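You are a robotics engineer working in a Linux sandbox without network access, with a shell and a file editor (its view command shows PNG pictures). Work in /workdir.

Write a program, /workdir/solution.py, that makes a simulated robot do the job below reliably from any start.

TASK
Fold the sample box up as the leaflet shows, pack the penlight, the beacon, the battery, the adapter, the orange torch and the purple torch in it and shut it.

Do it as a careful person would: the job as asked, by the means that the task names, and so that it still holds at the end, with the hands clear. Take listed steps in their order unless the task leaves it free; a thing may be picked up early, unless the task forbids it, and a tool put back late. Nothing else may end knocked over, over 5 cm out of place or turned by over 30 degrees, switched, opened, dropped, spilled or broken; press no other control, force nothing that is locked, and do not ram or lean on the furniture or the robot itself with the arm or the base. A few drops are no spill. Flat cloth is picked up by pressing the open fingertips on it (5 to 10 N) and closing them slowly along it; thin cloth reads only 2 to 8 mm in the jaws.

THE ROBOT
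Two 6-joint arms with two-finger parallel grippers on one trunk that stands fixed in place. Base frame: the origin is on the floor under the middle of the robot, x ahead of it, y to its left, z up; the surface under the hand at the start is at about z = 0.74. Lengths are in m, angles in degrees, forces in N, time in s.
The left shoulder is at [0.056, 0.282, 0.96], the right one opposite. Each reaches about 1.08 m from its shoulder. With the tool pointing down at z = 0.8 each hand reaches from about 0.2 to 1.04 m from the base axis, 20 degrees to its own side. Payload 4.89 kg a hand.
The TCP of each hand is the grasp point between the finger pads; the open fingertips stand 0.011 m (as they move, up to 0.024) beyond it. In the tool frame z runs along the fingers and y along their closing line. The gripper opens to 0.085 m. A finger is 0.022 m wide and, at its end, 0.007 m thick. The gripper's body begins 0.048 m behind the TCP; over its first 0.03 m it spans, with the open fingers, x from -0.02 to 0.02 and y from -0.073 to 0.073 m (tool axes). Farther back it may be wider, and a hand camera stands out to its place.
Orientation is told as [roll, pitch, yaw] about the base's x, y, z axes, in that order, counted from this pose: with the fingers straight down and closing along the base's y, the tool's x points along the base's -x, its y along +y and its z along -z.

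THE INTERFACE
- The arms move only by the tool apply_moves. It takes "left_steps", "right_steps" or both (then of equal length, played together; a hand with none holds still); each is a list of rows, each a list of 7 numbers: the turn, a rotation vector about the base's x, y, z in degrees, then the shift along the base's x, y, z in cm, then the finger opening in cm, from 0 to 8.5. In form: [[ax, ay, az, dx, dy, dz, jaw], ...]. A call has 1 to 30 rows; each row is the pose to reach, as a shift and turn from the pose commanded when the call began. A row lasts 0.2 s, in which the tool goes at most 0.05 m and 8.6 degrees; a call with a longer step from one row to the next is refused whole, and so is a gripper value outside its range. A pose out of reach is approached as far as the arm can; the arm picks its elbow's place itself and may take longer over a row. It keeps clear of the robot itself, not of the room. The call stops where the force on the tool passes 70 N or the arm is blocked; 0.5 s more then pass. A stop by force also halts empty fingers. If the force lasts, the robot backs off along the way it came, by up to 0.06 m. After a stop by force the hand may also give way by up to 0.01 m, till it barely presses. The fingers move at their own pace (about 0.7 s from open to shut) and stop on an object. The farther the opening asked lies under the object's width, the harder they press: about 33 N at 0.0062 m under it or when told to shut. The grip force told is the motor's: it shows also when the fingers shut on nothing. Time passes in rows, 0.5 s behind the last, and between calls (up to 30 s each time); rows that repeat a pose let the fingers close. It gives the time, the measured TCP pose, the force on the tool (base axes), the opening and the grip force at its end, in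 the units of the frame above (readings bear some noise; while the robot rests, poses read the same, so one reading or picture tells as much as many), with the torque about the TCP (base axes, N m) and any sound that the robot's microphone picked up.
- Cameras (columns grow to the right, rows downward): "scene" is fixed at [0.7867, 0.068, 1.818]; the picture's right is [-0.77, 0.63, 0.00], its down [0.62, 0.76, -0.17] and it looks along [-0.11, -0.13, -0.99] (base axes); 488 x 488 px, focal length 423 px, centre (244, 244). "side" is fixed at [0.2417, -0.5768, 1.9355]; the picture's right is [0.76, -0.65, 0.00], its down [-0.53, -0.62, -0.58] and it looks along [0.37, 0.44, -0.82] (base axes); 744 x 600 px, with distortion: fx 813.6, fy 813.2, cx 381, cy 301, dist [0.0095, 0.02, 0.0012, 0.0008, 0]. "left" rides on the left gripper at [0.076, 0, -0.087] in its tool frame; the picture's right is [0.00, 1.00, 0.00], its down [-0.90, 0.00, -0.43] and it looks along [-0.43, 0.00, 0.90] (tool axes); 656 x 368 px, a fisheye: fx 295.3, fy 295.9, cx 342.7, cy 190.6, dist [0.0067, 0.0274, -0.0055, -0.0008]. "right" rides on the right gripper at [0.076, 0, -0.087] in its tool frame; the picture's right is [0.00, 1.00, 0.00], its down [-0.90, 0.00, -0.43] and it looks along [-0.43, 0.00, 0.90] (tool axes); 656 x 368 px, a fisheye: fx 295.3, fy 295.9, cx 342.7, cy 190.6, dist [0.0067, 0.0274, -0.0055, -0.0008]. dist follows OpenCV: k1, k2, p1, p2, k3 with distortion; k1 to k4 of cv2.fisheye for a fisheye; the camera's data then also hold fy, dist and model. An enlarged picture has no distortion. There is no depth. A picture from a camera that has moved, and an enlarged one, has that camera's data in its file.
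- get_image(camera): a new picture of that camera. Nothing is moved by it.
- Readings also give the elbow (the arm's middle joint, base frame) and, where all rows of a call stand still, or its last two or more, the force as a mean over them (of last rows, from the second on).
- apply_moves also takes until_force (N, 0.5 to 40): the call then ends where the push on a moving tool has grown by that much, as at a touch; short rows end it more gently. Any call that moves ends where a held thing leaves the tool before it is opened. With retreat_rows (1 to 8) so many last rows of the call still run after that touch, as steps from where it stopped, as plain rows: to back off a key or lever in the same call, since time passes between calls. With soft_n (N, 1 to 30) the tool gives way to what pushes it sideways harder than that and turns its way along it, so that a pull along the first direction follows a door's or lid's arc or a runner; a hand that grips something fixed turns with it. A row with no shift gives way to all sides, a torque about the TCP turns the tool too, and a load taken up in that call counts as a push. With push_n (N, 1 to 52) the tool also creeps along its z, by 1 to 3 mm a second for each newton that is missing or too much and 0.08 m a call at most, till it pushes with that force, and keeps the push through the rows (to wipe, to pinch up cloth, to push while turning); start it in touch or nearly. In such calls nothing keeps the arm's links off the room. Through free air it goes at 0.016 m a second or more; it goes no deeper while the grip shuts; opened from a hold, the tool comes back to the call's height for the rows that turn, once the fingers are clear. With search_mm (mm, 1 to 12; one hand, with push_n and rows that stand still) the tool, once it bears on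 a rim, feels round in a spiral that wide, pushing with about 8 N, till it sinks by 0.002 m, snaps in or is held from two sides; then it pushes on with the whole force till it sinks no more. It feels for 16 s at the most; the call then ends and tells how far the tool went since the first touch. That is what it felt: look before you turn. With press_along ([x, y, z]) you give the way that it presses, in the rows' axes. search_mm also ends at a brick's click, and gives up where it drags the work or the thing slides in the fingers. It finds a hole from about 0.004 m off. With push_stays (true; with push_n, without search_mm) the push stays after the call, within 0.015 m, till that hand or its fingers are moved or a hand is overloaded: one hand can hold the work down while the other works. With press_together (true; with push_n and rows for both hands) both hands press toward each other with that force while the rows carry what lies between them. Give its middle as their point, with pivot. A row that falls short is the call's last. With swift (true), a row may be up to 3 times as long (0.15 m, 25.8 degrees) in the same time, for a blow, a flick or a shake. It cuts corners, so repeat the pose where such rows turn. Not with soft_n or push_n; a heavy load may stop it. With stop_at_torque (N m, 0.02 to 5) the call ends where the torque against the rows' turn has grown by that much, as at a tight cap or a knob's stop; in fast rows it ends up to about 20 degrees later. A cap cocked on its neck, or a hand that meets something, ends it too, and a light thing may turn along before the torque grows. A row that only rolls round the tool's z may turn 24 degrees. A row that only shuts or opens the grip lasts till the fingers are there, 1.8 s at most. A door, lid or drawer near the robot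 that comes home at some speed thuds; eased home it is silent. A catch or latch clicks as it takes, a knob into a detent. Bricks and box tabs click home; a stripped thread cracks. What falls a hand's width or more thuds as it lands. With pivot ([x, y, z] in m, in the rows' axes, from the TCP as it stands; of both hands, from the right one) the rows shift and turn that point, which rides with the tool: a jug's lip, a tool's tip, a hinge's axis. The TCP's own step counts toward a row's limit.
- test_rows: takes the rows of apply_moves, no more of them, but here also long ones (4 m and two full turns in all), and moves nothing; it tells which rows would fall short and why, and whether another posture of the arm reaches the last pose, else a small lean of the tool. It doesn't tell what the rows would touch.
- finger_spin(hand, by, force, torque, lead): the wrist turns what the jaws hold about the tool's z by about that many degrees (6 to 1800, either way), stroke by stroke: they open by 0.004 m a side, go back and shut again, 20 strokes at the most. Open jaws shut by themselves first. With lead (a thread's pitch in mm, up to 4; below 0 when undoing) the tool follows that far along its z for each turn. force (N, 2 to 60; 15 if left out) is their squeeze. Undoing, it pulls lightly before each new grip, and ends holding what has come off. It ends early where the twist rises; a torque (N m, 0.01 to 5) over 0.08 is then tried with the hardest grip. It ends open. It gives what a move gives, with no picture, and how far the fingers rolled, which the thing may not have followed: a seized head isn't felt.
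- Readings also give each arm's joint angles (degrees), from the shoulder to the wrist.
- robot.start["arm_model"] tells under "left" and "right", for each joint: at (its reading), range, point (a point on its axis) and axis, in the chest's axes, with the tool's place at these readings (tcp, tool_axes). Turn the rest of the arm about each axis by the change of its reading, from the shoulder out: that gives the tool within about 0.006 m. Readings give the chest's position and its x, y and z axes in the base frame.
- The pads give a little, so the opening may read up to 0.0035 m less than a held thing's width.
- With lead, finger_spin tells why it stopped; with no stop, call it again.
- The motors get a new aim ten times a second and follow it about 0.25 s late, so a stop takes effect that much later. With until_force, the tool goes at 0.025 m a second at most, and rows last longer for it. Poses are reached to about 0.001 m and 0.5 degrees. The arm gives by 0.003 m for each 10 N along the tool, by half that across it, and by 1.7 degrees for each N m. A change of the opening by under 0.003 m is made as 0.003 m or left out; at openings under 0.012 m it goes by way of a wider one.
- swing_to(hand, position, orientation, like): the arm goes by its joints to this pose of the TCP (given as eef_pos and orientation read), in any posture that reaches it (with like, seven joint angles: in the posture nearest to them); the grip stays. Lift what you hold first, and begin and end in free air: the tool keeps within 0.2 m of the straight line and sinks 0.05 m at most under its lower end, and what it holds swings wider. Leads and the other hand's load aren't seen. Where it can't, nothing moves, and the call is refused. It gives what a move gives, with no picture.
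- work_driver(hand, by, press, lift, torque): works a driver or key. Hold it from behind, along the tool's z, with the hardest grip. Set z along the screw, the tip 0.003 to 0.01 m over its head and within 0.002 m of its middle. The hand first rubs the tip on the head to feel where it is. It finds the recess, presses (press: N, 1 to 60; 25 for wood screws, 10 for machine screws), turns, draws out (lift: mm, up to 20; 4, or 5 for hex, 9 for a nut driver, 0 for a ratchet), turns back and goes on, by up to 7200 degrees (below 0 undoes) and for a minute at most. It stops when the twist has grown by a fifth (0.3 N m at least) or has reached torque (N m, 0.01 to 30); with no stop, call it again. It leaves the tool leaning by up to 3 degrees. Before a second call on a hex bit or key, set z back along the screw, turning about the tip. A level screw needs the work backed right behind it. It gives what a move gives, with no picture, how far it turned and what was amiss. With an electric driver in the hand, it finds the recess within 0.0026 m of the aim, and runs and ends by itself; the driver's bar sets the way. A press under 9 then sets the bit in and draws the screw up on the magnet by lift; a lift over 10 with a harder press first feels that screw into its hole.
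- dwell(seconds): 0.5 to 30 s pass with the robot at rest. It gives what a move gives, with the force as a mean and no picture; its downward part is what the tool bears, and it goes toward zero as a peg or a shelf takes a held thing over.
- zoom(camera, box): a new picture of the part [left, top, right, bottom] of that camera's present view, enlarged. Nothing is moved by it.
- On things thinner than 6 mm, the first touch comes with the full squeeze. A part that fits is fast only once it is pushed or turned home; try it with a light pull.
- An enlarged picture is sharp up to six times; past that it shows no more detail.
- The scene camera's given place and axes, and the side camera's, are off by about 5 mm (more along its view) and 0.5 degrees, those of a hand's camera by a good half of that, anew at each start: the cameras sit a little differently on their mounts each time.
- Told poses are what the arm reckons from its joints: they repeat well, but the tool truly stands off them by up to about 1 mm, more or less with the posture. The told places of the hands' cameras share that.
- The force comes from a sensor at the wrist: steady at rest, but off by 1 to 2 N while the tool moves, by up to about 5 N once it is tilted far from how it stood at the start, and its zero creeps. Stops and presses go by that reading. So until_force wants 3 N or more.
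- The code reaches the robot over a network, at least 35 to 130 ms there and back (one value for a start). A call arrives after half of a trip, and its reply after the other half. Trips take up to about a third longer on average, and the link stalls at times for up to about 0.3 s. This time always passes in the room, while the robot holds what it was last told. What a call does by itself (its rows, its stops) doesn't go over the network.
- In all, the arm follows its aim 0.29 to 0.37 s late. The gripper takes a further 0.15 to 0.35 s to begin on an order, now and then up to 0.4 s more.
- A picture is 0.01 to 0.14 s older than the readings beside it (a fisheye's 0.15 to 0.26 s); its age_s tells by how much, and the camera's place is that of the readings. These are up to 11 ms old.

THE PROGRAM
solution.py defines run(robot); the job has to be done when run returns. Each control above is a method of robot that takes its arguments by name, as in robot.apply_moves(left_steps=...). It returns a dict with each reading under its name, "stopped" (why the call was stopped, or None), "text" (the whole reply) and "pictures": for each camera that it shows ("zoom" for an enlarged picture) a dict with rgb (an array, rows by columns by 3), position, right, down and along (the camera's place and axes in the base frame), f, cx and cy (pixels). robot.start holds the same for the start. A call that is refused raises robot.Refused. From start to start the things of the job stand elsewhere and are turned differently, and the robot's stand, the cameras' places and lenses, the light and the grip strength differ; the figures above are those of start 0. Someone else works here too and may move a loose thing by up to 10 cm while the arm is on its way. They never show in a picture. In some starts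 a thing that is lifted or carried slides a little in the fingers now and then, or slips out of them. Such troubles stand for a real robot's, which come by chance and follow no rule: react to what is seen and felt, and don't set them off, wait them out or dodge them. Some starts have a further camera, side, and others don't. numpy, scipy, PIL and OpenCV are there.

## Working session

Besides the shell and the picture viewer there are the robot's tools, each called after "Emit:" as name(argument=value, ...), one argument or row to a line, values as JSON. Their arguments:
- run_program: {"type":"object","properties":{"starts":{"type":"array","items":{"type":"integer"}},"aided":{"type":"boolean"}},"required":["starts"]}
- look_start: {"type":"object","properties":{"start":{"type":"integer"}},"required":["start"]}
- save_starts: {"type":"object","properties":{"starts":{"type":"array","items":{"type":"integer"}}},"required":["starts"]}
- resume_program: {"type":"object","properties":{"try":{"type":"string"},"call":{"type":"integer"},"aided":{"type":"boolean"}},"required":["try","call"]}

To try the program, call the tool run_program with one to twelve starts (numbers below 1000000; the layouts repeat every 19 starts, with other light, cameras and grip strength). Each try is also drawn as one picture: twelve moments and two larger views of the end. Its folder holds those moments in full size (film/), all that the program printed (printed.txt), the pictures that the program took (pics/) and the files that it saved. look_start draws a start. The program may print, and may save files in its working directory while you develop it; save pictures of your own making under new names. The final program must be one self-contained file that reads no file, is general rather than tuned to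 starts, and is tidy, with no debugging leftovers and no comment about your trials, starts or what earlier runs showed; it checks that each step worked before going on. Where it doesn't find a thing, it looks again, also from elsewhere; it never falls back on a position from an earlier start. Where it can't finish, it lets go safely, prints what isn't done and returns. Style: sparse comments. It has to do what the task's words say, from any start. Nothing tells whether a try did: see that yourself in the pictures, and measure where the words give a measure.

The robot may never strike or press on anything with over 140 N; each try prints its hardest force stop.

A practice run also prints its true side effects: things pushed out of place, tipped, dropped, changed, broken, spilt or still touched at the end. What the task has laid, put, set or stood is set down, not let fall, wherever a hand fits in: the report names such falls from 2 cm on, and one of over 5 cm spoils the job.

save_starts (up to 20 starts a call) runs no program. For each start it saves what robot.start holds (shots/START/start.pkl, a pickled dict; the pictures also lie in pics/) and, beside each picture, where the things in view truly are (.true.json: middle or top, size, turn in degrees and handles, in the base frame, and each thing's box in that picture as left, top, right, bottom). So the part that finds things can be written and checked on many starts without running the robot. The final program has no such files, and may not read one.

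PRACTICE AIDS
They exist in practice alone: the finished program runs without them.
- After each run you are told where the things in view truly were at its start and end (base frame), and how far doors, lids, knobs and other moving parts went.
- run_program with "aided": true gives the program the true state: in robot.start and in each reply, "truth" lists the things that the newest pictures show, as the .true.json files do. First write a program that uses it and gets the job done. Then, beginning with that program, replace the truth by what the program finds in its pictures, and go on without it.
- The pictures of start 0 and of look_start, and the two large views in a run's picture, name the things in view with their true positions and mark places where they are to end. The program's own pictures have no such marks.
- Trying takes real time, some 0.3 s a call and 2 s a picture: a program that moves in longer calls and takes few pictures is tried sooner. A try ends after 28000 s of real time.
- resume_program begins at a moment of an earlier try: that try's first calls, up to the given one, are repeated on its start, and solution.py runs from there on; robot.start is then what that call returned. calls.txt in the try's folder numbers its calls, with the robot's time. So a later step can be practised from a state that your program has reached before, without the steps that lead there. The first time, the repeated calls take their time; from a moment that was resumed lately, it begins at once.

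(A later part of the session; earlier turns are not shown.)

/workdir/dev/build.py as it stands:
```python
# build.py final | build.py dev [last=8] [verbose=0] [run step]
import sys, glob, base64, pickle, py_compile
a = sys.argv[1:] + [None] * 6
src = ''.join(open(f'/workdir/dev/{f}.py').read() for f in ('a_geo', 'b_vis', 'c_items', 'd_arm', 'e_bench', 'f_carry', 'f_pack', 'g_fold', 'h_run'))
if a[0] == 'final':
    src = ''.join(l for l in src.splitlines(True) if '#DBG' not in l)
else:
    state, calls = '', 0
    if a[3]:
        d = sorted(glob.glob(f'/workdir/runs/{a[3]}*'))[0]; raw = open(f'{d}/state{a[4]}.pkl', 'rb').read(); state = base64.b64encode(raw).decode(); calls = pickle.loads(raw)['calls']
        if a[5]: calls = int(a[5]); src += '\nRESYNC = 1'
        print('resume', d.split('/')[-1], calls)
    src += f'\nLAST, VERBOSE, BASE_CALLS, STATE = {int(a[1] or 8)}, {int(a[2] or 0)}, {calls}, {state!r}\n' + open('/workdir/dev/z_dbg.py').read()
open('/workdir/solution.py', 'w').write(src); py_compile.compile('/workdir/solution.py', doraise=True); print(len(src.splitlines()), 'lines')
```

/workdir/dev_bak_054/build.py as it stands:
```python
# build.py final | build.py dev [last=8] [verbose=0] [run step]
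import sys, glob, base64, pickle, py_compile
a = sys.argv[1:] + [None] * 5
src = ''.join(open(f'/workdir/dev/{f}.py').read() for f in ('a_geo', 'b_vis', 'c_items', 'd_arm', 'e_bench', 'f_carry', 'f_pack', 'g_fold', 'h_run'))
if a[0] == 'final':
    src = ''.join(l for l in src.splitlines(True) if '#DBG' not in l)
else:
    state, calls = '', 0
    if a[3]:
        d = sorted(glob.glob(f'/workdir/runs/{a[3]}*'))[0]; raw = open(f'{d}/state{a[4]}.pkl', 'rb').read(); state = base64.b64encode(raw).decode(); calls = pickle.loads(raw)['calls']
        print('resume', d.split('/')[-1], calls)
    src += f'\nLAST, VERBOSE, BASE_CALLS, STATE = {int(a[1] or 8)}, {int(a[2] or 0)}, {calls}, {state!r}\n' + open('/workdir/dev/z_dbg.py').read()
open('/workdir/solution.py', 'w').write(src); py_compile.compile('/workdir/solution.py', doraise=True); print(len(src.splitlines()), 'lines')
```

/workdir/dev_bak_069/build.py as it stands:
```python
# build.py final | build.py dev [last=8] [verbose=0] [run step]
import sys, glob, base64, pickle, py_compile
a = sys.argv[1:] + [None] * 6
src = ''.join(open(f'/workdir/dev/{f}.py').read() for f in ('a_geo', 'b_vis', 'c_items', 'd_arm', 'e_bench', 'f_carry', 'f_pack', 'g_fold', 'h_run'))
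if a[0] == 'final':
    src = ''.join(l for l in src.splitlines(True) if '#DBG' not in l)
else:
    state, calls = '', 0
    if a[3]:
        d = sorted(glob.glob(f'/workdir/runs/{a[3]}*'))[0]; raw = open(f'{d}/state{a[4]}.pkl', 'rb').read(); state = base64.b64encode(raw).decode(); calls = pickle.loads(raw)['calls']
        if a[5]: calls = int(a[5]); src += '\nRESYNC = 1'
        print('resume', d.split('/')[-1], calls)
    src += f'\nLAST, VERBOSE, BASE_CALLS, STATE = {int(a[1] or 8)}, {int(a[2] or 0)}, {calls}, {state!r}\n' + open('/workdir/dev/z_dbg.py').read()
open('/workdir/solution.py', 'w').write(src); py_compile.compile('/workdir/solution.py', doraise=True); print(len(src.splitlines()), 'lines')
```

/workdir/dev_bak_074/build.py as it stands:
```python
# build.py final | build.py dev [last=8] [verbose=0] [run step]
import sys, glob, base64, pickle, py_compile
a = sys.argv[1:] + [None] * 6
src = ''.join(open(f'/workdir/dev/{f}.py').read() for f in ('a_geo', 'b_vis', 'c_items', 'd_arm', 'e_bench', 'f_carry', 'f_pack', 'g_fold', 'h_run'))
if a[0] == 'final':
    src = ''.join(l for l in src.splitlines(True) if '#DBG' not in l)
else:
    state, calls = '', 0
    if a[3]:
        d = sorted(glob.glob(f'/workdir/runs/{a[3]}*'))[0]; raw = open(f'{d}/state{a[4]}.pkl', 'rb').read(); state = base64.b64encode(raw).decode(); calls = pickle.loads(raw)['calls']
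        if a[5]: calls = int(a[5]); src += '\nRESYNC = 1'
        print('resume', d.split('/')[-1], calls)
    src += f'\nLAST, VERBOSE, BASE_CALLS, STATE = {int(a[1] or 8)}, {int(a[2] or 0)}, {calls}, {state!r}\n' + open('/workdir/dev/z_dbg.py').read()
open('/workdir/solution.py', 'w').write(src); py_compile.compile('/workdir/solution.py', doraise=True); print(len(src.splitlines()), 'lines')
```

```bash
cd /workdir/dev; cat f_carry.py f_pack.py
```

```text
Load = namedtuple('Load', 'name grasp')


def nearest_item(bench, name, pose):
    """The gap between the fingertips and the nearest other item, and that item."""
    fingers = hand_points(pose, 0)[:15, :2]
    return min([(cdist(fingers, spine(other, sighting)).min() - KINDS[other].patch[1] / 2, other)
                for other, sighting in bench.items.items() if other != name], default=(1, None))


def grasp_pose(bench, name, sighting, box=None):
    """The arm that takes an item, and its open hand round it, as clear of the box and other items as may be."""
    kind, centre, axis = KINDS[name], sighting.centre, sighting.axis
    point = vec(*centre + axis * TORCH_HEAD * ('torch' in name), TABLE + 0.025)
    arm = max(bench.arms, key=lambda arm: arm.spare_reach(Pose(point, FINGERS_DOWN, 0)))
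    own = np.degrees(np.arctan2(axis[1], axis[0]))
    yaws = np.arange(-90, 91, 15) if name == 'beacon' else [(own + 90 + 25 * arm.outward) % 180 - 90 - 25 * arm.outward]
    obstacles, poses = bench.obstacles(box), []
    for spare in (0.024, 0.012):
        for yaw in sorted(yaws, key=abs):
            pose = arm.reachable(Pose(point, turn(UP, yaw) @ FINGERS_DOWN, kind.width + spare))
            lowest = min(hand_points(pose._replace(jaw=jaw), 0)[:, 2].min() for jaw in (pose.jaw, kind.width))
            poses.append(raised(pose, TABLE + 0.0035 - lowest))
            if overlap(poses[-1], obstacles, 0.03) < 0 and nearest_item(bench, name, poses[-1])[0] > 0.008:
                return arm, poses[-1]
    return arm, min(poses, key=lambda pose: max(overlap(pose, obstacles, 0.006), 0)
                    - min(nearest_item(bench, name, pose)[0], 0.008))


def find_item(bench, name):
    """Look until the item has been seen from close above. One that has tumbled shows another size."""
    lookouts = [(arm, x, y * arm.outward) for x in (0.56, 0.74) for y in (0.4, 0.1) for arm in bench.arms]
    known, doubtful = bench.items.pop(name, None), []
    last = known.centre if known else bench.box.pose[:2]
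    for _ in range(20):
        if known:
            arm, pose = grasp_pose(bench, name, known)
            pose = Pose(vec(*known.centre, TABLE + 0.15), pose.rotation, pose.jaw)
            pose = raised(pose, max(overlap(pose, bench.obstacles(), 0.025) + 0.015, 0))
        elif lookouts:
            arm, x, y = lookouts.pop(0)
            pose = Pose(vec(x, y, TABLE + 0.3), FINGERS_DOWN, 0.085)
        else:
            break
        bench.park(bench.other(arm), pose)
        bench.travel(arm, arm.reachable(pose))
        seen = sight_items(arm.look(), bench.box)
        bench.items.update({other: sighting for other in seen.keys() - {name} for sighting in seen[other]
                            if sighting.doubt < 0.003 and sighting.slant < 0.8})
        best = min((sighting for sighting in seen[name]
                    if all(np.linalg.norm(sighting.centre - other.centre) > 0.02 for other in doubtful)),
                   key=lambda sighting: sighting.doubt, default=None)
        if best and known and np.linalg.norm(best.centre - known.centre) < 0.025:
            if best.doubt < CLEAR_SIGHT:
                bench.items[name] = best
                return best
            doubtful.append(best)
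            best = None
        known = best
    best = min(doubtful, key=lambda sighting: np.linalg.norm(sighting.centre - last), default=None)
    if best is None or np.linalg.norm(best.centre - last) > 0.35:
        raise Failed(f'the {name} is not to be seen')
    bench.items[name] = best
    return best


def holds(arm):
    """Whether the item that was picked up is still in the jaws."""
    if arm.load and not 0.012 < arm.opening < KINDS[arm.load.name].width + 0.012:
        arm.load = None
    return arm.load is not None


def pick_up(bench, name, rearrange=True):
    """Gives the arm that holds the item and its pose at the grasp."""
    for _ in range(4):
        arm, pose = grasp_pose(bench, name, find_item(bench, name))
        gap, neighbour = nearest_item(bench, name, pose)
        if rearrange and gap < 0.002 and not in_box(bench, neighbour) and relocate(bench, neighbour):
            rearrange = False
            continue
        bench.park(bench.other(arm), pose)
        bench.travel(arm, arm.reachable(raised(pose, 0.03)))
        if not arm.touch(pose, 6) or arm.position[2] < pose.position[2] + 0.005:
            arm.set_jaw(0)
            arm.load = Load(name, arm.aim)
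            if holds(arm):
                return arm, arm.aim
            arm.set_jaw(pose.jaw)
        arm.withdraw(arm.reachable(raised(arm.aim, 0.05)))
    raise Failed(f'the {name} could not be picked up')


def in_box(bench, name):
    return max(abs(bench.box.local((*bench.items[name].centre, TABLE)))) < SIDE_X


def set_down(arm, pose, leeway):
    """Lower the held item till it bears and let it go; it is kept if it bears too high. True if it is down."""
    for force in (4, 10):
        if holds(arm) and arm.position[2] > pose.position[2] + 0.004:
            arm.touch(raised(pose, -0.001), force)
    down = holds(arm) and arm.position[2] < pose.position[2] + leeway
    if down:
        arm.set_jaw(arm.opening + 0.009)
        arm.load = None
    arm.withdraw(arm.reachable(raised(arm.aim, 0.06)), step=0.025)
    return down


def carried(grasp, start, end, degrees):
    """The hand's pose once it has taken an item's centre from start to end and turned it."""
    spin = turn(UP, degrees)
    return Pose((*end, 0) + spin @ (grasp.position - (*start, 0)), spin @ grasp.rotation, 0)


def carry(bench, arm, pose):
    """Bring the held item to this pose; True if it is still held there."""
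    if holds(arm):
        bench.park(bench.other(arm), pose)
        bench.travel(arm, arm.reachable(pose), KINDS[arm.load.name].patch[0] / 2)
    return holds(arm)


def put_back(bench, arm):
    if holds(arm) and carry(bench, arm, raised(arm.load.grasp, 0.03)):
        set_down(arm, arm.load.grasp, leeway=np.inf)


def relocate(bench, name, shift=np.zeros(2)):
    """Move an item to where it is out of the way; False if there is no such place."""
    if not free_place(bench, name, shift):
        return False
    arm, grasp = pick_up(bench, name, rearrange=False)
    place, degrees = free_place(bench, name, shift) or (bench.items[name], 0)
    goal = carried(grasp, bench.items[name].centre, place.centre, degrees)
    if carry(bench, arm, raised(goal, 0.03)) and set_down(arm, goal, 0.012):
        bench.items[name] = place
    put_back(bench, arm)
    return True


def in_reach(bench, box, margin):
    spots = ((bench.front, 0.152, -0.005, 0.06), (bench.front, 0.135, -0.12, 0.07), (bench.back, 0.135, 0.11, 0.07),
             (bench.back, 0.138, 0.215, 0.06), (bench.back, 0.01, -0.053, 0.09), (bench.back, 0.047, -0.016, 0.09))
    return all(arm.spare_reach(tip_pose(box.world(spot), box.tool())) > margin for arm, *spot in spots)


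def plan_slide(bench):
    """The least shift that brings all work on the blank into reach and keeps its base on the table."""
    if in_reach(bench, bench.box, 0.006):
        return np.zeros(2)
    edge = MAP_CORNER[0] + MAP_CELL * np.argmax(bench.bare.sum(1) > 50)
    footing = [(-SIDE_X, -WALL_Y, 0), (-SIDE_X, WALL_Y, 0), (-0.03, 0.25, 0)]
    for shift in sorted(np.mgrid[-0.2:0.001:0.01, -0.2:0.201:0.01].reshape(2, -1).T, key=np.linalg.norm):
        box = bench.box.shifted(shift)
        if box.world(footing)[:, 0].min() > edge + 0.005 and in_reach(bench, box, 0.016):
            return shift
    raise Failed('the blank lies out of reach')


def room_map(free):
    return cv2.distanceTransform(free.astype(np.uint8), cv2.DIST_L2, 5) * MAP_CELL


def room_to_work(box, shift):
    """A map of the distance from where the blank lies and will slide, and where fingers will stand beside it."""
    spots = [(-0.008, 0.008, -0.225, -0.19), (-0.008, 0.008, 0.35, 0.385)]
    spots += [(s * a, s * b, c, d) for s in (-1, 1) for a, b, c, d in ((0.13, 0.165, -0.07, 0.003),
                                                                       (0.12, 0.152, 0.207, 0.283))]
    shapes = [box.shifted(shift).world([(a, c, 0), (b, c, 0), (b, d, 0), (a, d, 0)]) for a, b, c, d in spots]
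    for share in np.linspace(0, 1, 8):
        shapes += box.shifted(shift * share).polygons()
    return room_map(~cover(shapes))


def well_placed(bench, name, sighting, shift, room, margin):
    """Out of the way of the folding, and to be picked up with an upright hand once the lid is up."""
    if room[to_cells(spine(name, sighting))].min() < KINDS[name].patch[1] / 2 + margin:
        return False
    box = bench.box.shifted(shift).with_folds(LID_UP)
    arm, pose = grasp_pose(bench, name, sighting, box)
    return (arm.spare_reach(pose._replace(rotation=FINGERS_DOWN)) > 2 * margin - 0.033
            and overlap(pose, bench.obstacles(box), margin + 0.01) < 0)


def free_place(bench, name, shift):
    """A place for the item on the bare table, near to where it lies and with room all round, and the turn to it."""
    bare, now, room = bench.bare.astype(np.uint8), bench.items[name], room_to_work(bench.box, shift)
    for other in sorted(bench.items, key=lambda other: other != name):
        line = np.c_[to_cells(spine(other, bench.items[other]))[::-1]]
        thickness = 13 if other == name else int(KINDS[other].width / MAP_CELL)
        cv2.polylines(bare, [line], False, int(other == name), thickness)
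    space, (arm, grasp), options = room_map(bare), grasp_pose(bench, name, now), []
    for degrees in (0, -45, 45, -90, 90):
        axis = turn(UP, degrees)[:2, :2] @ now.axis
        for spot in np.argwhere(np.minimum(space, room)[::3, ::3] > 0.025) * 3 * MAP_CELL + MAP_CORNER:
            place = now._replace(centre=spot, axis=axis)
            clearance = space[to_cells(spine(name, place))].min() - KINDS[name].patch[1] / 2
            if clearance > 0.022:
                cost = np.linalg.norm(spot - now.centre) + abs(degrees) / 900 - 8 * min(clearance, 0.04)
                options.append((cost, degrees, place))
    options.sort(key=lambda option: option[0])
    for margin in (0.018, 0.011):
        for _, degrees, place in options:
            goal = carried(grasp, now.centre, place.centre, degrees)
            if (arm.spare_reach(goal) > 0.02 and abs(attitude(goal)[2]) < 2.2
                    and well_placed(bench, name, place, shift, room, margin)):
                return place, degrees
    return None


def slide_blank(bench, shift):
    """Drag the blank under two fingertips that stand abreast."""
    arm, heading = bench.front, np.degrees(np.arctan2(shift[1], shift[0]))
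    tool = turn(UP, (heading + 90) % 180 - 90) @ FINGERS_DOWN
    bench.park(bench.back)
    bench.travel(arm, arm.reachable(bench.at((0, 0.06, 0.018), tool, 0.05)))
    arm.touch(raised(arm.aim, -0.022))
    arm.press(15, -UP)
    goal = arm.aim._replace(position=arm.aim.position + (*shift * 1.1, 0))
    arm.press(15, -UP, goal, step=0.008)
    bench.let_go(arm)
    bench.box = bench.box.shifted(shift)


def make_room(bench):
    """Slide the blank into reach, and move the items that would be in the way or out of reach."""
    for name in KINDS:
        if name not in bench.items:
            find_item(bench, name)
    for _ in range(12):
        shift = plan_slide(bench)
        room = room_to_work(bench.box, shift)
        awkward = [name for name, sighting in bench.items.items()
                   if not well_placed(bench, name, sighting, shift, room, 0.008)]
        if not any(relocate(bench, name, shift) for name in awkward):
            if not shift.any():
                return
            slide_blank(bench, shift)
        bench.review()
    raise Failed('there is no room to fold the blank')


FLOOR_CELL = 0.0015
FLOOR = np.moveaxis(np.mgrid[-56:57, -56:57, 2:3][..., 0], 0, -1) * FLOOR_CELL


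def survey_box(bench, arm):
    """name -> the spots that an item covers in the box, and a map of what is taken of its floor."""
    bench.park(bench.other(arm))
    taken, seen, votes = np.ones(FLOOR.shape[:2], bool), set(), dict.fromkeys(KINDS, 0)
    for x, y in ((0.012, -0.03), (0.08, 0.02)):
        bench.hover(arm, (x, y, 0.16))
        view, = bench.locate(arm)
        floor = bench.box.world(FLOOR)
        taken &= view.sample(view.card, view.project(floor)) < 0.5
        pixels = view.project(floor + UP * 0.012)
        shown = view.sample(np.ones(view.size), pixels)
        for name, mask in item_masks(view.sample(view.colour, pixels)).items():
            votes[name] += 2 * mask - shown
            if mask.sum() * FLOOR_CELL ** 2 > 0.3 * np.prod(KINDS[name].patch):
                seen.add(name)
    return {name: FLOOR[cv2.medianBlur(votes[name], 5) > 0.5, :2] for name in KINDS if name in seen}, taken


def footprint(name, x, y, yaw):
    """The floor cells that an item and the opened fingers round it need."""
    kind = KINDS[name]
    along, across = np.moveaxis(abs((FLOOR - (x, y, 0)) @ turn(UP, yaw)), -1, 0)[:2]
    if name == 'beacon':
        body = np.hypot(along, across) < kind.width / 2 + 0.002
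    else:
        body = (along < kind.patch[0] / 2 + 0.002) & (across < kind.patch[1] / 2 + 0.002)
    prongs = (name == 'adapter') & (along < 0.038) & (across < 0.009)
    fingers = (abs(along - TORCH_HEAD * ('torch' in name)) < PAD) & (across < kind.width / 2 + 0.011)
    return (body | prongs | fingers).astype(np.float32)


def choose_slot(name, taken, later):
    """The item's own slot or, where something lies there, the nearest one that leaves room for the later items."""
    kind, options = KINDS[name], []
    claims = taken + 0.2 * sum(footprint(other, *KINDS[other].slot) for other in later)
    detour = np.linalg.norm(FLOOR[..., :2] - kind.slot[:2], axis=-1)
    for yaw in (0, 90):
        along, across = np.moveaxis(abs(FLOOR @ turn(UP, yaw)), -1, 0)[:2]
        fits = (along < 0.076 - kind.patch[0] / 2 - 0.016 * (name == 'adapter')) & (across < 0.055 - kind.width / 2)
        fits |= (detour < 0.003) & (yaw == kind.slot[2])
        clash = cv2.filter2D(claims.astype(np.float32), -1, footprint(name, 0, 0, yaw), borderType=cv2.BORDER_CONSTANT)
        change = 2500 * np.minimum(detour, 0.02) + 200 * detour + 20 * (yaw != kind.slot[2])
        cost = np.where(fits, clash + change, np.inf)
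        options.append((cost.min(), *FLOOR.reshape(-1, 3)[cost.argmin(), :2], yaw))
    return min(options)[1:]


def put_in_box(bench, name, slot, leeway):
    """Gives the arm that carried the item and whether it was set down. If it is still held, it is put back."""
    kind, (x, y, yaw) = KINDS[name], slot
    arm, grasp = pick_up(bench, name)
    offset = vec(*bench.items[name].centre, TABLE + kind.height / 2) - grasp.position
    ahead, _, below = offset @ grasp.rotation

    def goal():
        tool = bench.box.tool(-yaw * bench.way(arm))
        return Pose(bench.box.world((x, y, CARD + kind.height / 2 + below)) - tool[:, 0] * ahead, tool, 0)

    if carry(bench, arm, raised(goal(), 0.08)):
        bench.locate(*bench.arms)
        if carry(bench, arm, raised(goal(), 0.03)) and set_down(arm, goal(), leeway):
            bench.items[name] = bench.items[name]._replace(centre=goal().position[:2])
            return arm, True
        put_back(bench, arm)
    return arm, False


def astray(spots, slot):
    """Whether an item lies well off its slot, or where a wing or the flap comes down."""
    return np.linalg.norm(spots.mean(0) - slot[:2]) > 0.016 or max(*abs(spots[:, 0]), *-spots[:, 1]) > 0.077


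def drag_home(bench, arm, centre, slot):
    """Drag an item in the box to its slot, under the shut fingertips."""
    top = arm.reachable(bench.at((*np.clip(centre, -0.067, 0.067), 0.085), bench.box.tool()))
    bench.travel(arm, top)
    if arm.touch(raised(top, -0.073)):
        arm.press(4, -UP)
        arm.press(4, -UP, bench.offset(arm.aim, (0.9 * slot[0] - centre[0], slot[1] - centre[1], 0)), step=0.004)
    bench.let_go(arm)


def pack(bench):
    """Set the items into their slots one by one; what slips and falls into the box is dragged there."""
    arm, tries, drags = bench.front, Counter(), Counter()
    slots, settled = {name: kind.slot for name, kind in KINDS.items()}, dict.fromkeys(KINDS, True)
    while True:
        packed, taken = survey_box(bench, arm)
        missing = [name for name in KINDS if name not in packed]
        strays = [name for name, spots in packed.items()
                  if len(spots) and drags[name] < 3 and (not settled[name] or astray(spots, slots[name]))]
        if strays:
            name = strays[0]
            drag_home(bench, arm, packed[name].mean(0), slots[name])
            drags[name] += 1
            settled[name] = True
        elif missing:
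            name, *later = missing
            tries[name] += 1
            if tries[name] > 5:
                raise Failed(f'the {name} would not go into the box')
            slots[name] = choose_slot(name, taken, later)
            leeway = 0.012 if tries[name] < 3 else WALL - CARD - KINDS[name].height
            arm, settled[name] = put_in_box(bench, name, slots[name], leeway)
        else:
            return
```

```bash
cd /workdir/dev; python3 build.py dev 8 0
```

```text
1631 lines
```

Emit:
run_program(
  starts=[57,58,60,61,62,63,64,65,66,67,68,69],
  aided=true,
)

```text
start 57: the program ran to its end; ended at 1084 s after 553 calls; force stops 0; side effects: none; picture: runs/077_start57/film.png
truly, at the start (base frame, m): sample box middle [0.8, -0.042, 0.741], turned 7.0 degrees; penlight middle [0.579, 0.196, 0.749], turned -118.0 degrees; sample box inside top [0.8, -0.04, 0.743], turned 7.0 degrees; beacon middle [0.918, 0.212, 0.753], turned 97.0 degrees; battery middle [0.7, 0.375, 0.748], turned -42.0 degrees; adapter middle [0.718, -0.4, 0.751], turned -104.0 degrees; torch middle [0.652, -0.242, 0.751], turned -15.0 degrees; torch middle [0.754, -0.304, 0.751], turned -12.0 degrees; sample box left lid wing middle [0.674, 0.176, 0.741], turned to 0.0 degrees (shut 90.0, open 0.0); sample box left back ear middle [0.677, 0.061, 0.741], turned to 0.0 degrees (shut 90.0, open 0.0); sample box lid middle [0.774, 0.184, 0.741], turned to 0.0 degrees (shut 90.0, open 0.0); sample box lid flap middle [0.762, 0.29, 0.741], turned to 0.0 degrees (shut 90.0, open 0.0); sample box back wall middle [0.787, 0.074, 0.741], turned to -0.0 degrees (shut 90.0, open 0.0); sample box left front ear middle [0.704, -0.171, 0.741], turned to -0.0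 degrees (shut 90.0, open 0.0); sample box left side middle [0.69, -0.054, 0.741], turned to 0.0 degrees (shut 90.0, open 0.0); sample box right lid wing middle [0.874, 0.199, 0.741], turned to -0.0 degrees (shut 90.0, open 0.0)
truly, at the end (base frame, m): sample box middle [0.734, -0.07, 0.741], turned 6.0 degrees; penlight middle [0.631, 0.19, 0.749], turned -70.0 degrees; sample box inside top [0.734, -0.069, 0.743], turned 6.0 degrees; beacon middle [0.923, 0.316, 0.753], turned 97.0 degrees; battery middle [0.7, 0.375, 0.748], turned -42.0 degrees; adapter middle [0.718, -0.4, 0.751], turned -104.0 degrees; torch middle [0.618, -0.272, 0.751], turned -11.0 degrees; torch middle [0.788, -0.321, 0.751], turned -9.0 degrees; sample box lid flap middle [0.702, 0.222, 0.865], turned to 44.2 degrees (shut 90.0, open 0.0); sample box left lid wing middle [0.632, 0.125, 0.825], turned to 94.1 degrees (shut 90.0, open 0.0); sample box wall top middle [0.744, -0.158, 0.791], turned to 87.5 degrees (shut 90.0, open 0.0); sample box lid middle [0.711, 0.139, 0.806], turned to -2.9 degrees (shut 90.0, open 0.0); sample box right lid wing middle [0.792, 0.142, 0.825], turned to 93.5 degrees (shut 90.0, open 0.0); sample box inner wall middle [0.743, -0.154, 0.767], turned to 91.6 degrees (shut 90.0, open 0.0); sample box front wall middle [0.744, -0.161, 0.766], turned to 89.4 degrees (shut 90.0, open 0.0); sample box right front ear middle [0.801, -0.152, 0.766], turned to 89.6 degrees (shut 90.0, open 0.0)
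truly, parts that move: sample box left lid wing turns from 90 (shut) to 0 (open) degrees: 0 at the start, 0 to 157.6 on the way, 94.1 at the end; sample box left back ear turns from 90 (shut) to 0 (open) degrees: 0 at the start, -76.5 to 158.3 on the way, 93.6 at the end; sample box lid turns from 90 (shut) to 0 (open) degrees: 0 at the start, -4.4 to 10.3 on the way, -2.9 at the end; sample box lid flap turns from 90 (shut) to 0 (open) degrees: 0 at the start, 0 to 90.1 on the way, 44.2 at the end; sample box back wall turns from 90 (shut) to 0 (open) degrees: -0 at the start, -0.2 to 39.1 on the way, 30.4 at the end; sample box left front ear turns from 90 (shut) to 0 (open) degrees: -0 at the start, -76.5 to 144.3 on the way, 89.6 at the end; sample box left side turns from 90 (shut) to 0 (open) degrees: 0 at the start, 0 to 160.2 on the way, 90 at the end; sample box right lid wing turns from 90 (shut) to 0 (open) degrees: -0 at the start, -0 to 156.8 on the way, 93.5 at the end
Trouble: the penlight is not to be seen
Trouble: the penlight is not to be seen
Trouble: the penlight is not to be seen
FAILED packing

start 58: the program ran to its end; ended at 896 s after 428 calls; force stops 0; side effects: none; picture: runs/077_start58/film.png
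truly, at the start (base frame, m): sample box middle [0.62, -0.182, 0.741], turned -5.0 degrees; penlight middle [0.651, 0.302, 0.749], turned -40.0 degrees; sample box inside top [0.62, -0.18, 0.743], turned -5.0 degrees; beacon middle [0.884, 0.322, 0.753], turned 3.0 degrees; battery middle [0.758, 0.243, 0.748], turned -129.0 degrees; adapter middle [0.814, -0.505, 0.751], turned -67.0 degrees; torch middle [0.543, -0.462, 0.751], turned -17.0 degrees; torch middle [0.645, -0.481, 0.751], turned -20.0 degrees; sample box left front ear middle [0.5, -0.29, 0.741], turned to -0.0 degrees (shut 90.0, open 0.0); sample box inner wall middle [0.606, -0.353, 0.741], turned to 0.0 degrees (shut 90.0, open 0.0); sample box wall top middle [0.608, -0.326, 0.741], turned to -0.0 degrees (shut 90.0, open 0.0); sample box front wall middle [0.61, -0.298, 0.741], turned to -0.0 degrees (shut 90.0, open 0.0); sample box lid middle [0.639, 0.044, 0.741], turned to 0.0 degrees (shut 90.0, open 0.0); sample box lid flap middle [0.648, 0.151, 0.741], turned to 0.0 degrees (shut 90.0, open 0.0); sample box left lid wing middle [0.539, 0.056, 0.741], turned to 0.0 degrees (shut 90.0, open 0.0); sample box left side middle [0.509, -0.173, 0.741], turned to 0.0 degrees (shut 90.0, open 0.0)
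truly, at the end (base frame, m): sample box middle [0.616, -0.181, 0.741], turned -5.0 degrees; penlight middle [0.62, -0.113, 0.752], turned -4.0 degrees; sample box inside top [0.616, -0.18, 0.743], turned -5.0 degrees; beacon middle [0.624, -0.232, 0.756], turned -91.0 degrees; battery middle [0.657, -0.201, 0.751], turned 174.0 degrees; adapter middle [0.568, -0.197, 0.754], turned 174.0 degrees; torch middle [0.578, -0.153, 0.754], turned 0.0 degrees; torch middle [0.651, -0.158, 0.754], turned -1.0 degrees; sample box wall top middle [0.609, -0.269, 0.791], turned to 89.1 degrees (shut 90.0, open 0.0); sample box front wall middle [0.608, -0.273, 0.766], turned to 89.4 degrees (shut 90.0, open 0.0); sample box left front ear middle [0.552, -0.264, 0.766], turned to 89.6 degrees (shut 90.0, open 0.0); sample box inner wall middle [0.609, -0.266, 0.766], turned to 90.0 degrees (shut 90.0, open 0.0); sample box lid flap middle [0.609, -0.261, 0.769], turned to 86.8 degrees (shut 90.0, open 0.0); sample box lid middle [0.617, -0.174, 0.79], turned to 92.8 degrees (shut 90.0, open 0.0); sample box left side middle [0.53, -0.174, 0.766], turned to 90.0 degrees (shut 90.0, open 0.0); sample box left lid wing middle [0.536, -0.17, 0.771], turned to 92.5 degrees (shut 90.0, open 0.0)
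truly, parts that move: sample box left front ear turns from 90 (shut) to 0 (open) degrees: -0 at the start, -76.5 to 145.1 on the way, 89.6 at the end; sample box inner wall turns from 90 (shut) to 0 (open) degrees: 0 at the start, 0 to 105.5 on the way, 90 at the end; sample box wall top turns from 90 (shut) to 0 (open) degrees: -0 at the start, -0 to 97.5 on the way, 89.1 at the end; sample box front wall turns from 90 (shut) to 0 (open) degrees: -0 at the start, -0.1 to 90.5 on the way, 89.4 at the end; sample box lid turns from 90 (shut) to 0 (open) degrees: 0 at the start, -0.4 to 92.8 on the way, 92.8 at the end; sample box lid flap turns from 90 (shut) to 0 (open) degrees: 0 at the start, 0 to 105.9 on the way, 86.8 at the end; sample box left lid wing turns from 90 (shut) to 0 (open) degrees: 0 at the start, 0 to 155.2 on the way, 92.5 at the end; sample box left side turns from 90 (shut) to 0 (open) degrees: 0 at the start, 0 to 160.2 on the way, 90 at the end
done

start 60: the program ran to its end; ended at 879 s after 426 calls; force stops 0; side effects: none; picture: runs/077_start60/film.png
truly, at the start (base frame, m): sample box middle [0.706, -0.067, 0.741], turned 10.0 degrees; penlight middle [0.785, 0.412, 0.749], turned -69.0 degrees; sample box inside top [0.706, -0.066, 0.743], turned 10.0 degrees; beacon middle [0.911, 0.068, 0.753], turned 17.0 degrees; battery middle [0.951, 0.232, 0.748], turned -19.0 degrees; adapter middle [0.958, -0.056, 0.751], turned 109.0 degrees; torch middle [0.641, -0.299, 0.751], turned -34.0 degrees; torch middle [0.847, -0.324, 0.751], turned 33.0 degrees; sample box lid flap middle [0.648, 0.261, 0.741], turned to 0.0 degrees (shut 90.0, open 0.0); sample box left front ear middle [0.617, -0.202, 0.741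], turned to -0.0 degrees (shut 90.0, open 0.0); sample box wall top middle [0.731, -0.209, 0.741], turned to -0.0 degrees (shut 90.0, open 0.0); sample box inner wall middle [0.735, -0.237, 0.741], turned to 0.0 degrees (shut 90.0, open 0.0); sample box front wall middle [0.726, -0.182, 0.741], turned to -0.0 degrees (shut 90.0, open 0.0); sample box lid middle [0.667, 0.156, 0.741], turned to 0.0 degrees (shut 90.0, open 0.0); sample box left side middle [0.596, -0.087, 0.741], turned to 0.0 degrees (shut 90.0, open 0.0); sample box right lid wing middle [0.766, 0.177, 0.741], turned to 0.0 degrees (shut 90.0, open 0.0)
truly, at the end (base frame, m): sample box middle [0.705, -0.068, 0.741], turned 10.0 degrees; penlight middle [0.69, -0.001, 0.752], turned 10.0 degrees; sample box inside top [0.704, -0.066, 0.743], turned 10.0 degrees; beacon middle [0.724, -0.118, 0.756], turned -64.0 degrees; battery middle [0.753, -0.077, 0.751], turned 8.0 degrees; adapter middle [0.678, -0.094, 0.754], turned 10.0 degrees; torch middle [0.661, -0.05, 0.754], turned 13.0 degrees; torch middle [0.733, -0.038, 0.754], turned 13.0 degrees; sample box wall top middle [0.72, -0.155, 0.791], turned to 88.2 degrees (shut 90.0, open 0.0); sample box front wall middle [0.72, -0.159, 0.766], turned to 89.4 degrees (shut 90.0, open 0.0); sample box left front ear middle [0.663, -0.165, 0.766], turned to 89.6 degrees (shut 90.0, open 0.0); sample box inner wall middle [0.719, -0.152, 0.767], turned to 91.0 degrees (shut 90.0, open 0.0); sample box lid flap middle [0.718, -0.147, 0.768], turned to 86.5 degrees (shut 90.0, open 0.0); sample box right front ear middle [0.776, -0.145, 0.766], turned to 89.6 degrees (shut 90.0, open 0.0); sample box lid middle [0.703, -0.061, 0.789], turned to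 93.2 degrees (shut 90.0, open 0.0); short cell middle [0.795, -0.65, 0.748], turned 10.0 degrees
truly, parts that move: sample box lid flap turns from 90 (shut) to 0 (open) degrees: 0 at the start, 0 to 100.8 on the way, 86.5 at the end; sample box left front ear turns from 90 (shut) to 0 (open) degrees: -0 at the start, -75.8 to 144.7 on the way, 89.6 at the end; sample box wall top turns from 90 (shut) to 0 (open) degrees: -0 at the start, -0 to 97.3 on the way, 88.2 at the end; sample box inner wall turns from 90 (shut) to 0 (open) degrees: 0 at the start, 0 to 106.9 on the way, 91 at the end; sample box front wall turns from 90 (shut) to 0 (open) degrees: -0 at the start, -0.1 to 90.5 on the way, 89.4 at the end; sample box lid turns from 90 (shut) to 0 (open) degrees: 0 at the start, -0.3 to 93.2 on the way, 93.2 at the end; sample box left side turns from 90 (shut) to 0 (open) degrees: 0 at the start, 0 to 160 on the way, 90 at the end; sample box right lid wing turns from 90 (shut) to 0 (open) degrees: 0 at the start, 0 to 157.1 on the way, 93.7 at the end
done

start 61: the program ran to its end; ended at 920 s after 467 calls; force stops 0; side effects: none; picture: runs/077_start61/film.png
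truly, at the start (base frame, m): sample box middle [0.643, -0.09, 0.741], turned 13.0 degrees; penlight middle [0.774, 0.275, 0.749], turned -144.0 degrees; sample box inside top [0.643, -0.089, 0.743], turned 13.0 degrees; beacon middle [0.793, 0.175, 0.753], turned 6.0 degrees; battery middle [1.008, 0.333, 0.748], turned 150.0 degrees; adapter middle [0.692, -0.411, 0.751], turned -34.0 degrees; torch middle [0.584, -0.33, 0.751], turned -22.0 degrees; torch middle [0.784, -0.342, 0.751], turned -26.0 degrees; sample box left front ear middle [0.562, -0.23, 0.741], turned to -0.0 degrees (shut 90.0, open 0.0); sample box left side middle [0.535, -0.116, 0.741], turned to 0.0 degrees (shut 90.0, open 0.0); sample box front wall middle [0.67, -0.204, 0.741], turned to -0.0 degrees (shut 90.0, open 0.0); sample box wall top middle [0.676, -0.231, 0.741], turned to -0.0 degrees (shut 90.0, open 0.0); sample box inner wall middle [0.682, -0.257, 0.741], turned to 0.0 degrees (shut 90.0, open 0.0); sample box left back ear middle [0.508, -0.003, 0.741], turned to 0.0 degrees (shut 90.0, open 0.0); sample box right front ear middle [0.778, -0.179, 0.741], turned to -0.0 degrees (shut 90.0, open 0.0); sample box back wall middle [0.616, 0.023, 0.741], turned to -0.0 degrees (shut 90.0, open 0.0)
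truly, at the end (base frame, m): sample box middle [0.641, -0.09, 0.741], turned 13.0 degrees; penlight middle [0.624, -0.027, 0.752], turned -166.0 degrees; sample box inside top [0.64, -0.088, 0.743], turned 13.0 degrees; beacon middle [0.663, -0.139, 0.756], turned -68.0 degrees; battery middle [0.685, -0.097, 0.751], turned -169.0 degrees; adapter middle [0.618, -0.117, 0.754], turned 14.0 degrees; torch middle [0.596, -0.074, 0.754], turned 15.0 degrees; torch middle [0.668, -0.058, 0.754], turned 17.0 degrees; sample box wall top middle [0.661, -0.176, 0.791], turned to 88.4 degrees (shut 90.0, open 0.0); sample box front wall middle [0.662, -0.179, 0.766], turned to 89.4 degrees (shut 90.0, open 0.0); sample box left front ear middle [0.605, -0.189, 0.766], turned to 89.6 degrees (shut 90.0, open 0.0); sample box inner wall middle [0.66, -0.172, 0.767], turned to 90.8 degrees (shut 90.0, open 0.0); sample box lid flap middle [0.659, -0.168, 0.766], turned to 85.7 degrees (shut 90.0, open 0.0); sample box right front ear middle [0.717, -0.163, 0.766], turned to 89.6 degrees (shut 90.0, open 0.0); short cell middle [0.745, -0.65, 0.748], turned 10.0 degrees; sample box lid middle [0.639, -0.083, 0.788], turned to 94.0 degrees (shut 90.0, open 0.0)
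truly, parts that move: sample box left front ear turns from 90 (shut) to 0 (open) degrees: -0 at the start, -77.2 to 144 on the way, 89.6 at the end; sample box left side turns from 90 (shut) to 0 (open) degrees: 0 at the start, 0 to 160.4 on the way, 90 at the end; sample box front wall turns from 90 (shut) to 0 (open) degrees: -0 at the start, -0.1 to 90.5 on the way, 89.4 at the end; sample box wall top turns from 90 (shut) to 0 (open) degrees: -0 at the start, -0 to 97.4 on the way, 88.4 at the end; sample box inner wall turns from 90 (shut) to 0 (open) degrees: 0 at the start, 0 to 104.9 on the way, 90.8 at the end; sample box left back ear turns from 90 (shut) to 0 (open) degrees: 0 at the start, -77.1 to 157.7 on the way, 93.9 at the end; sample box right front ear turns from 90 (shut) to 0 (open) degrees: -0 at the start, -71.6 to 146.7 on the way, 89.6 at the end; sample box back wall turns from 90 (shut) to 0 (open) degrees: -0 at the start, -0.2 to 90.6 on the way, 87.6 at the end
done

start 62: the program ran to its end; ended at 1046 s after 515 calls; force stops 0; side effects: none; picture: runs/077_start62/film.png
truly, at the start (base frame, m): sample box middle [0.764, -0.169, 0.741], turned -19.0 degrees; penlight middle [0.729, 0.263, 0.749], turned -85.0 degrees; sample box inside top [0.764, -0.167, 0.743], turned -19.0 degrees; beacon middle [0.647, 0.1, 0.753], turned 21.0 degrees; battery middle [0.959, 0.237, 0.748], turned -12.0 degrees; adapter middle [0.975, -0.218, 0.751], turned 65.0 degrees; torch middle [0.648, -0.426, 0.751], turned -24.0 degrees; torch middle [0.889, -0.457, 0.751], turned 33.0 degrees; sample box left front ear middle [0.62, -0.243, 0.741], turned to -0.0 degrees (shut 90.0, open 0.0); sample box inner wall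 middle [0.707, -0.331, 0.741], turned to 0.0 degrees (shut 90.0, open 0.0); sample box wall top middle [0.716, -0.305, 0.741], turned to -0.0 degrees (shut 90.0, open 0.0); sample box front wall middle [0.725, -0.279, 0.741], turned to -0.0 degrees (shut 90.0, open 0.0); sample box left lid wing middle [0.745, 0.082, 0.741], turned to 0.0 degrees (shut 90.0, open 0.0); sample box left side middle [0.659, -0.132, 0.741], turned to 0.0 degrees (shut 90.0, open 0.0); sample box left back ear middle [0.698, -0.023, 0.741], turned to 0.0 degrees (shut 90.0, open 0.0); sample box lid middle [0.84, 0.045, 0.741], turned to 0.0 degrees (shut 90.0, open 0.0)
truly, at the end (base frame, m): sample box middle [0.708, -0.04, 0.741], turned -21.0 degrees; penlight middle [0.729, 0.024, 0.752], turned -21.0 degrees; sample box inside top [0.709, -0.038, 0.743], turned -21.0 degrees; beacon middle [0.698, -0.091, 0.756], turned -90.0 degrees; battery middle [0.745, -0.073, 0.751], turned -23.0 degrees; adapter middle [0.67, -0.049, 0.754], turned -23.0 degrees; torch middle [0.68, -0.002, 0.754], turned -18.0 degrees; torch middle [0.747, -0.03, 0.754], turned -18.0 degrees; sample box wall top middle [0.676, -0.122, 0.791], turned to 85.8 degrees (shut 90.0, open 0.0); sample box front wall middle [0.675, -0.125, 0.766], turned to 89.4 degrees (shut 90.0, open 0.0); sample box left front ear middle [0.623, -0.101, 0.766], turned to 89.6 degrees (shut 90.0, open 0.0); sample box inner wall middle [0.677, -0.119, 0.767], turned to 93.4 degrees (shut 90.0, open 0.0); sample box lid flap middle [0.679, -0.114, 0.77], turned to 86.9 degrees (shut 90.0, open 0.0); sample box right front ear middle [0.729, -0.143, 0.766], turned to 89.6 degrees (shut 90.0, open 0.0); sample box lid middle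 [0.71, -0.033, 0.79], turned to 92.7 degrees (shut 90.0, open 0.0); sample box left lid wing middle [0.634, -0.007, 0.771], turned to 93.3 degrees (shut 90.0, open 0.0)
truly, parts that move: sample box left front ear turns from 90 (shut) to 0 (open) degrees: -0 at the start, -75.9 to 144.7 on the way, 89.6 at the end; sample box inner wall turns from 90 (shut) to 0 (open) degrees: 0 at the start, 0 to 108.9 on the way, 93.4 at the end; sample box wall top turns from 90 (shut) to 0 (open) degrees: -0 at the start, -0 to 97.8 on the way, 85.8 at the end; sample box front wall turns from 90 (shut) to 0 (open) degrees: -0 at the start, -0.1 to 90.5 on the way, 89.4 at the end; sample box left lid wing turns from 90 (shut) to 0 (open) degrees: 0 at the start, 0 to 156.6 on the way, 93.3 at the end; sample box left side turns from 90 (shut) to 0 (open) degrees: 0 at the start, 0 to 160 on the way, 89.9 at the end; sample box left back ear turns from 90 (shut) to 0 (open) degrees: 0 at the start, -75.9 to 159.9 on the way, 89.7 at the end; sample box lid turns from 90 (shut) to 0 (open) degrees: 0 at the start, -0.3 to 92.7 on the way, 92.7 at the end
done

start 63: the program ran to its end; ended at 921 s after 476 calls; force stops 0; side effects: none; picture: runs/077_start63/film.png
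truly, at the start (base frame, m): sample box middle [0.719, -0.106, 0.741], turned 24.0 degrees; penlight middle [0.786, 0.272, 0.749], turned 163.0 degrees; sample box inside top [0.718, -0.104, 0.743], turned 24.0 degrees; beacon middle [1.005, 0.156, 0.753], turned -125.0 degrees; battery middle [0.881, 0.093, 0.748], turned 170.0 degrees; adapter middle [0.835, -0.398, 0.751], turned 26.0 degrees; torch middle [0.616, -0.428, 0.751], turned -21.0 degrees; torch middle [0.856, -0.307, 0.751], turned -13.0 degrees; sample box left front ear middle [0.664, -0.258, 0.741], turned to -0.0 degrees (shut 90.0, open 0.0); sample box left lid wing middle [0.533, 0.065, 0.741], turned to 0.0 degrees (shut 90.0, open 0.0); sample box lid flap middle [0.585, 0.2, 0.741], turned to 0.0 degrees (shut 90.0, open 0.0); sample box lid middle [0.627, 0.102, 0.741], turned to 0.0 degrees (shut 90.0, open 0.0); sample box left side middle [0.617, -0.15, 0.741], turned to 0.0 degrees (shut 90.0, open 0.0); sample box right lid wing middle [0.719, 0.146, 0.741], turned to 0.0 degrees (shut 90.0, open 0.0); sample box left back ear middle [0.571, -0.044, 0.741], turned to 0.0 degrees (shut 90.0, open 0.0); sample box wall top middle [0.777, -0.238, 0.741], turned to -0.0 degrees (shut 90.0, open 0.0)
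truly, at the end (base frame, m): sample box middle [0.715, -0.105, 0.741], turned 24.0 degrees; penlight middle [0.686, -0.048, 0.752], turned -156.0 degrees; sample box inside top [0.714, -0.103, 0.743], turned 24.0 degrees; beacon middle [0.746, -0.15, 0.756], turned 170.0 degrees; battery middle [0.76, -0.105, 0.751], turned -157.0 degrees; adapter middle [0.697, -0.137, 0.754], turned 21.0 degrees; torch middle [0.736, -0.069, 0.754], turned 27.0 degrees; sample box wall top middle [0.75, -0.186, 0.791], turned to 87.2 degrees (shut 90.0, open 0.0); sample box front wall middle [0.752, -0.189, 0.766], turned to 89.4 degrees (shut 90.0, open 0.0); sample box left front ear middle [0.698, -0.209, 0.766], turned to 89.6 degrees (shut 90.0, open 0.0); sample box inner wall middle [0.749, -0.182, 0.767], turned to 91.9 degrees (shut 90.0, open 0.0); sample box lid flap middle [0.747, -0.178, 0.769], turned to 86.9 degrees (shut 90.0, open 0.0); sample box right front ear middle [0.803, -0.162, 0.766], turned to 89.6 degrees (shut 90.0, open 0.0); leaflet middle [1.028, -0.171, 0.873], turned -89.0 degrees; sample box lid middle [0.712, -0.098, 0.79], turned to 92.8 degrees (shut 90.0, open 0.0); sample box left side middle [0.635, -0.14, 0.766], turned to 90.0 degrees (shut 90.0, open 0.0)
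truly, parts that move: sample box left front ear turns from 90 (shut) to 0 (open) degrees: -0 at the start, -76.2 to 145.4 on the way, 89.6 at the end; sample box left lid wing turns from 90 (shut) to 0 (open) degrees: 0 at the start, 0 to 156.6 on the way, 93.4 at the end; sample box lid flap turns from 90 (shut) to 0 (open) degrees: 0 at the start, 0 to 102.3 on the way, 86.9 at the end; sample box lid turns from 90 (shut) to 0 (open) degrees: 0 at the start, -0.3 to 92.8 on the way, 92.8 at the end; sample box left side turns from 90 (shut) to 0 (open) degrees: 0 at the start, 0 to 160.1 on the way, 90 at the end; sample box right lid wing turns from 90 (shut) to 0 (open) degrees: 0 at the start, 0 to 154.9 on the way, 92.2 at the end; sample box left back ear turns from 90 (shut) to 0 (open) degrees: 0 at the start, -76.2 to 159.2 on the way, 94.9 at the end; sample box wall top turns from 90 (shut) to 0 (open) degrees: -0 at the start, -0 to 97.5 on the way, 87.2 at the end
done

start 64: the program ran to its end; ended at 910 s after 440 calls; force stops 0; side effects: none; picture: runs/077_start64/film.png
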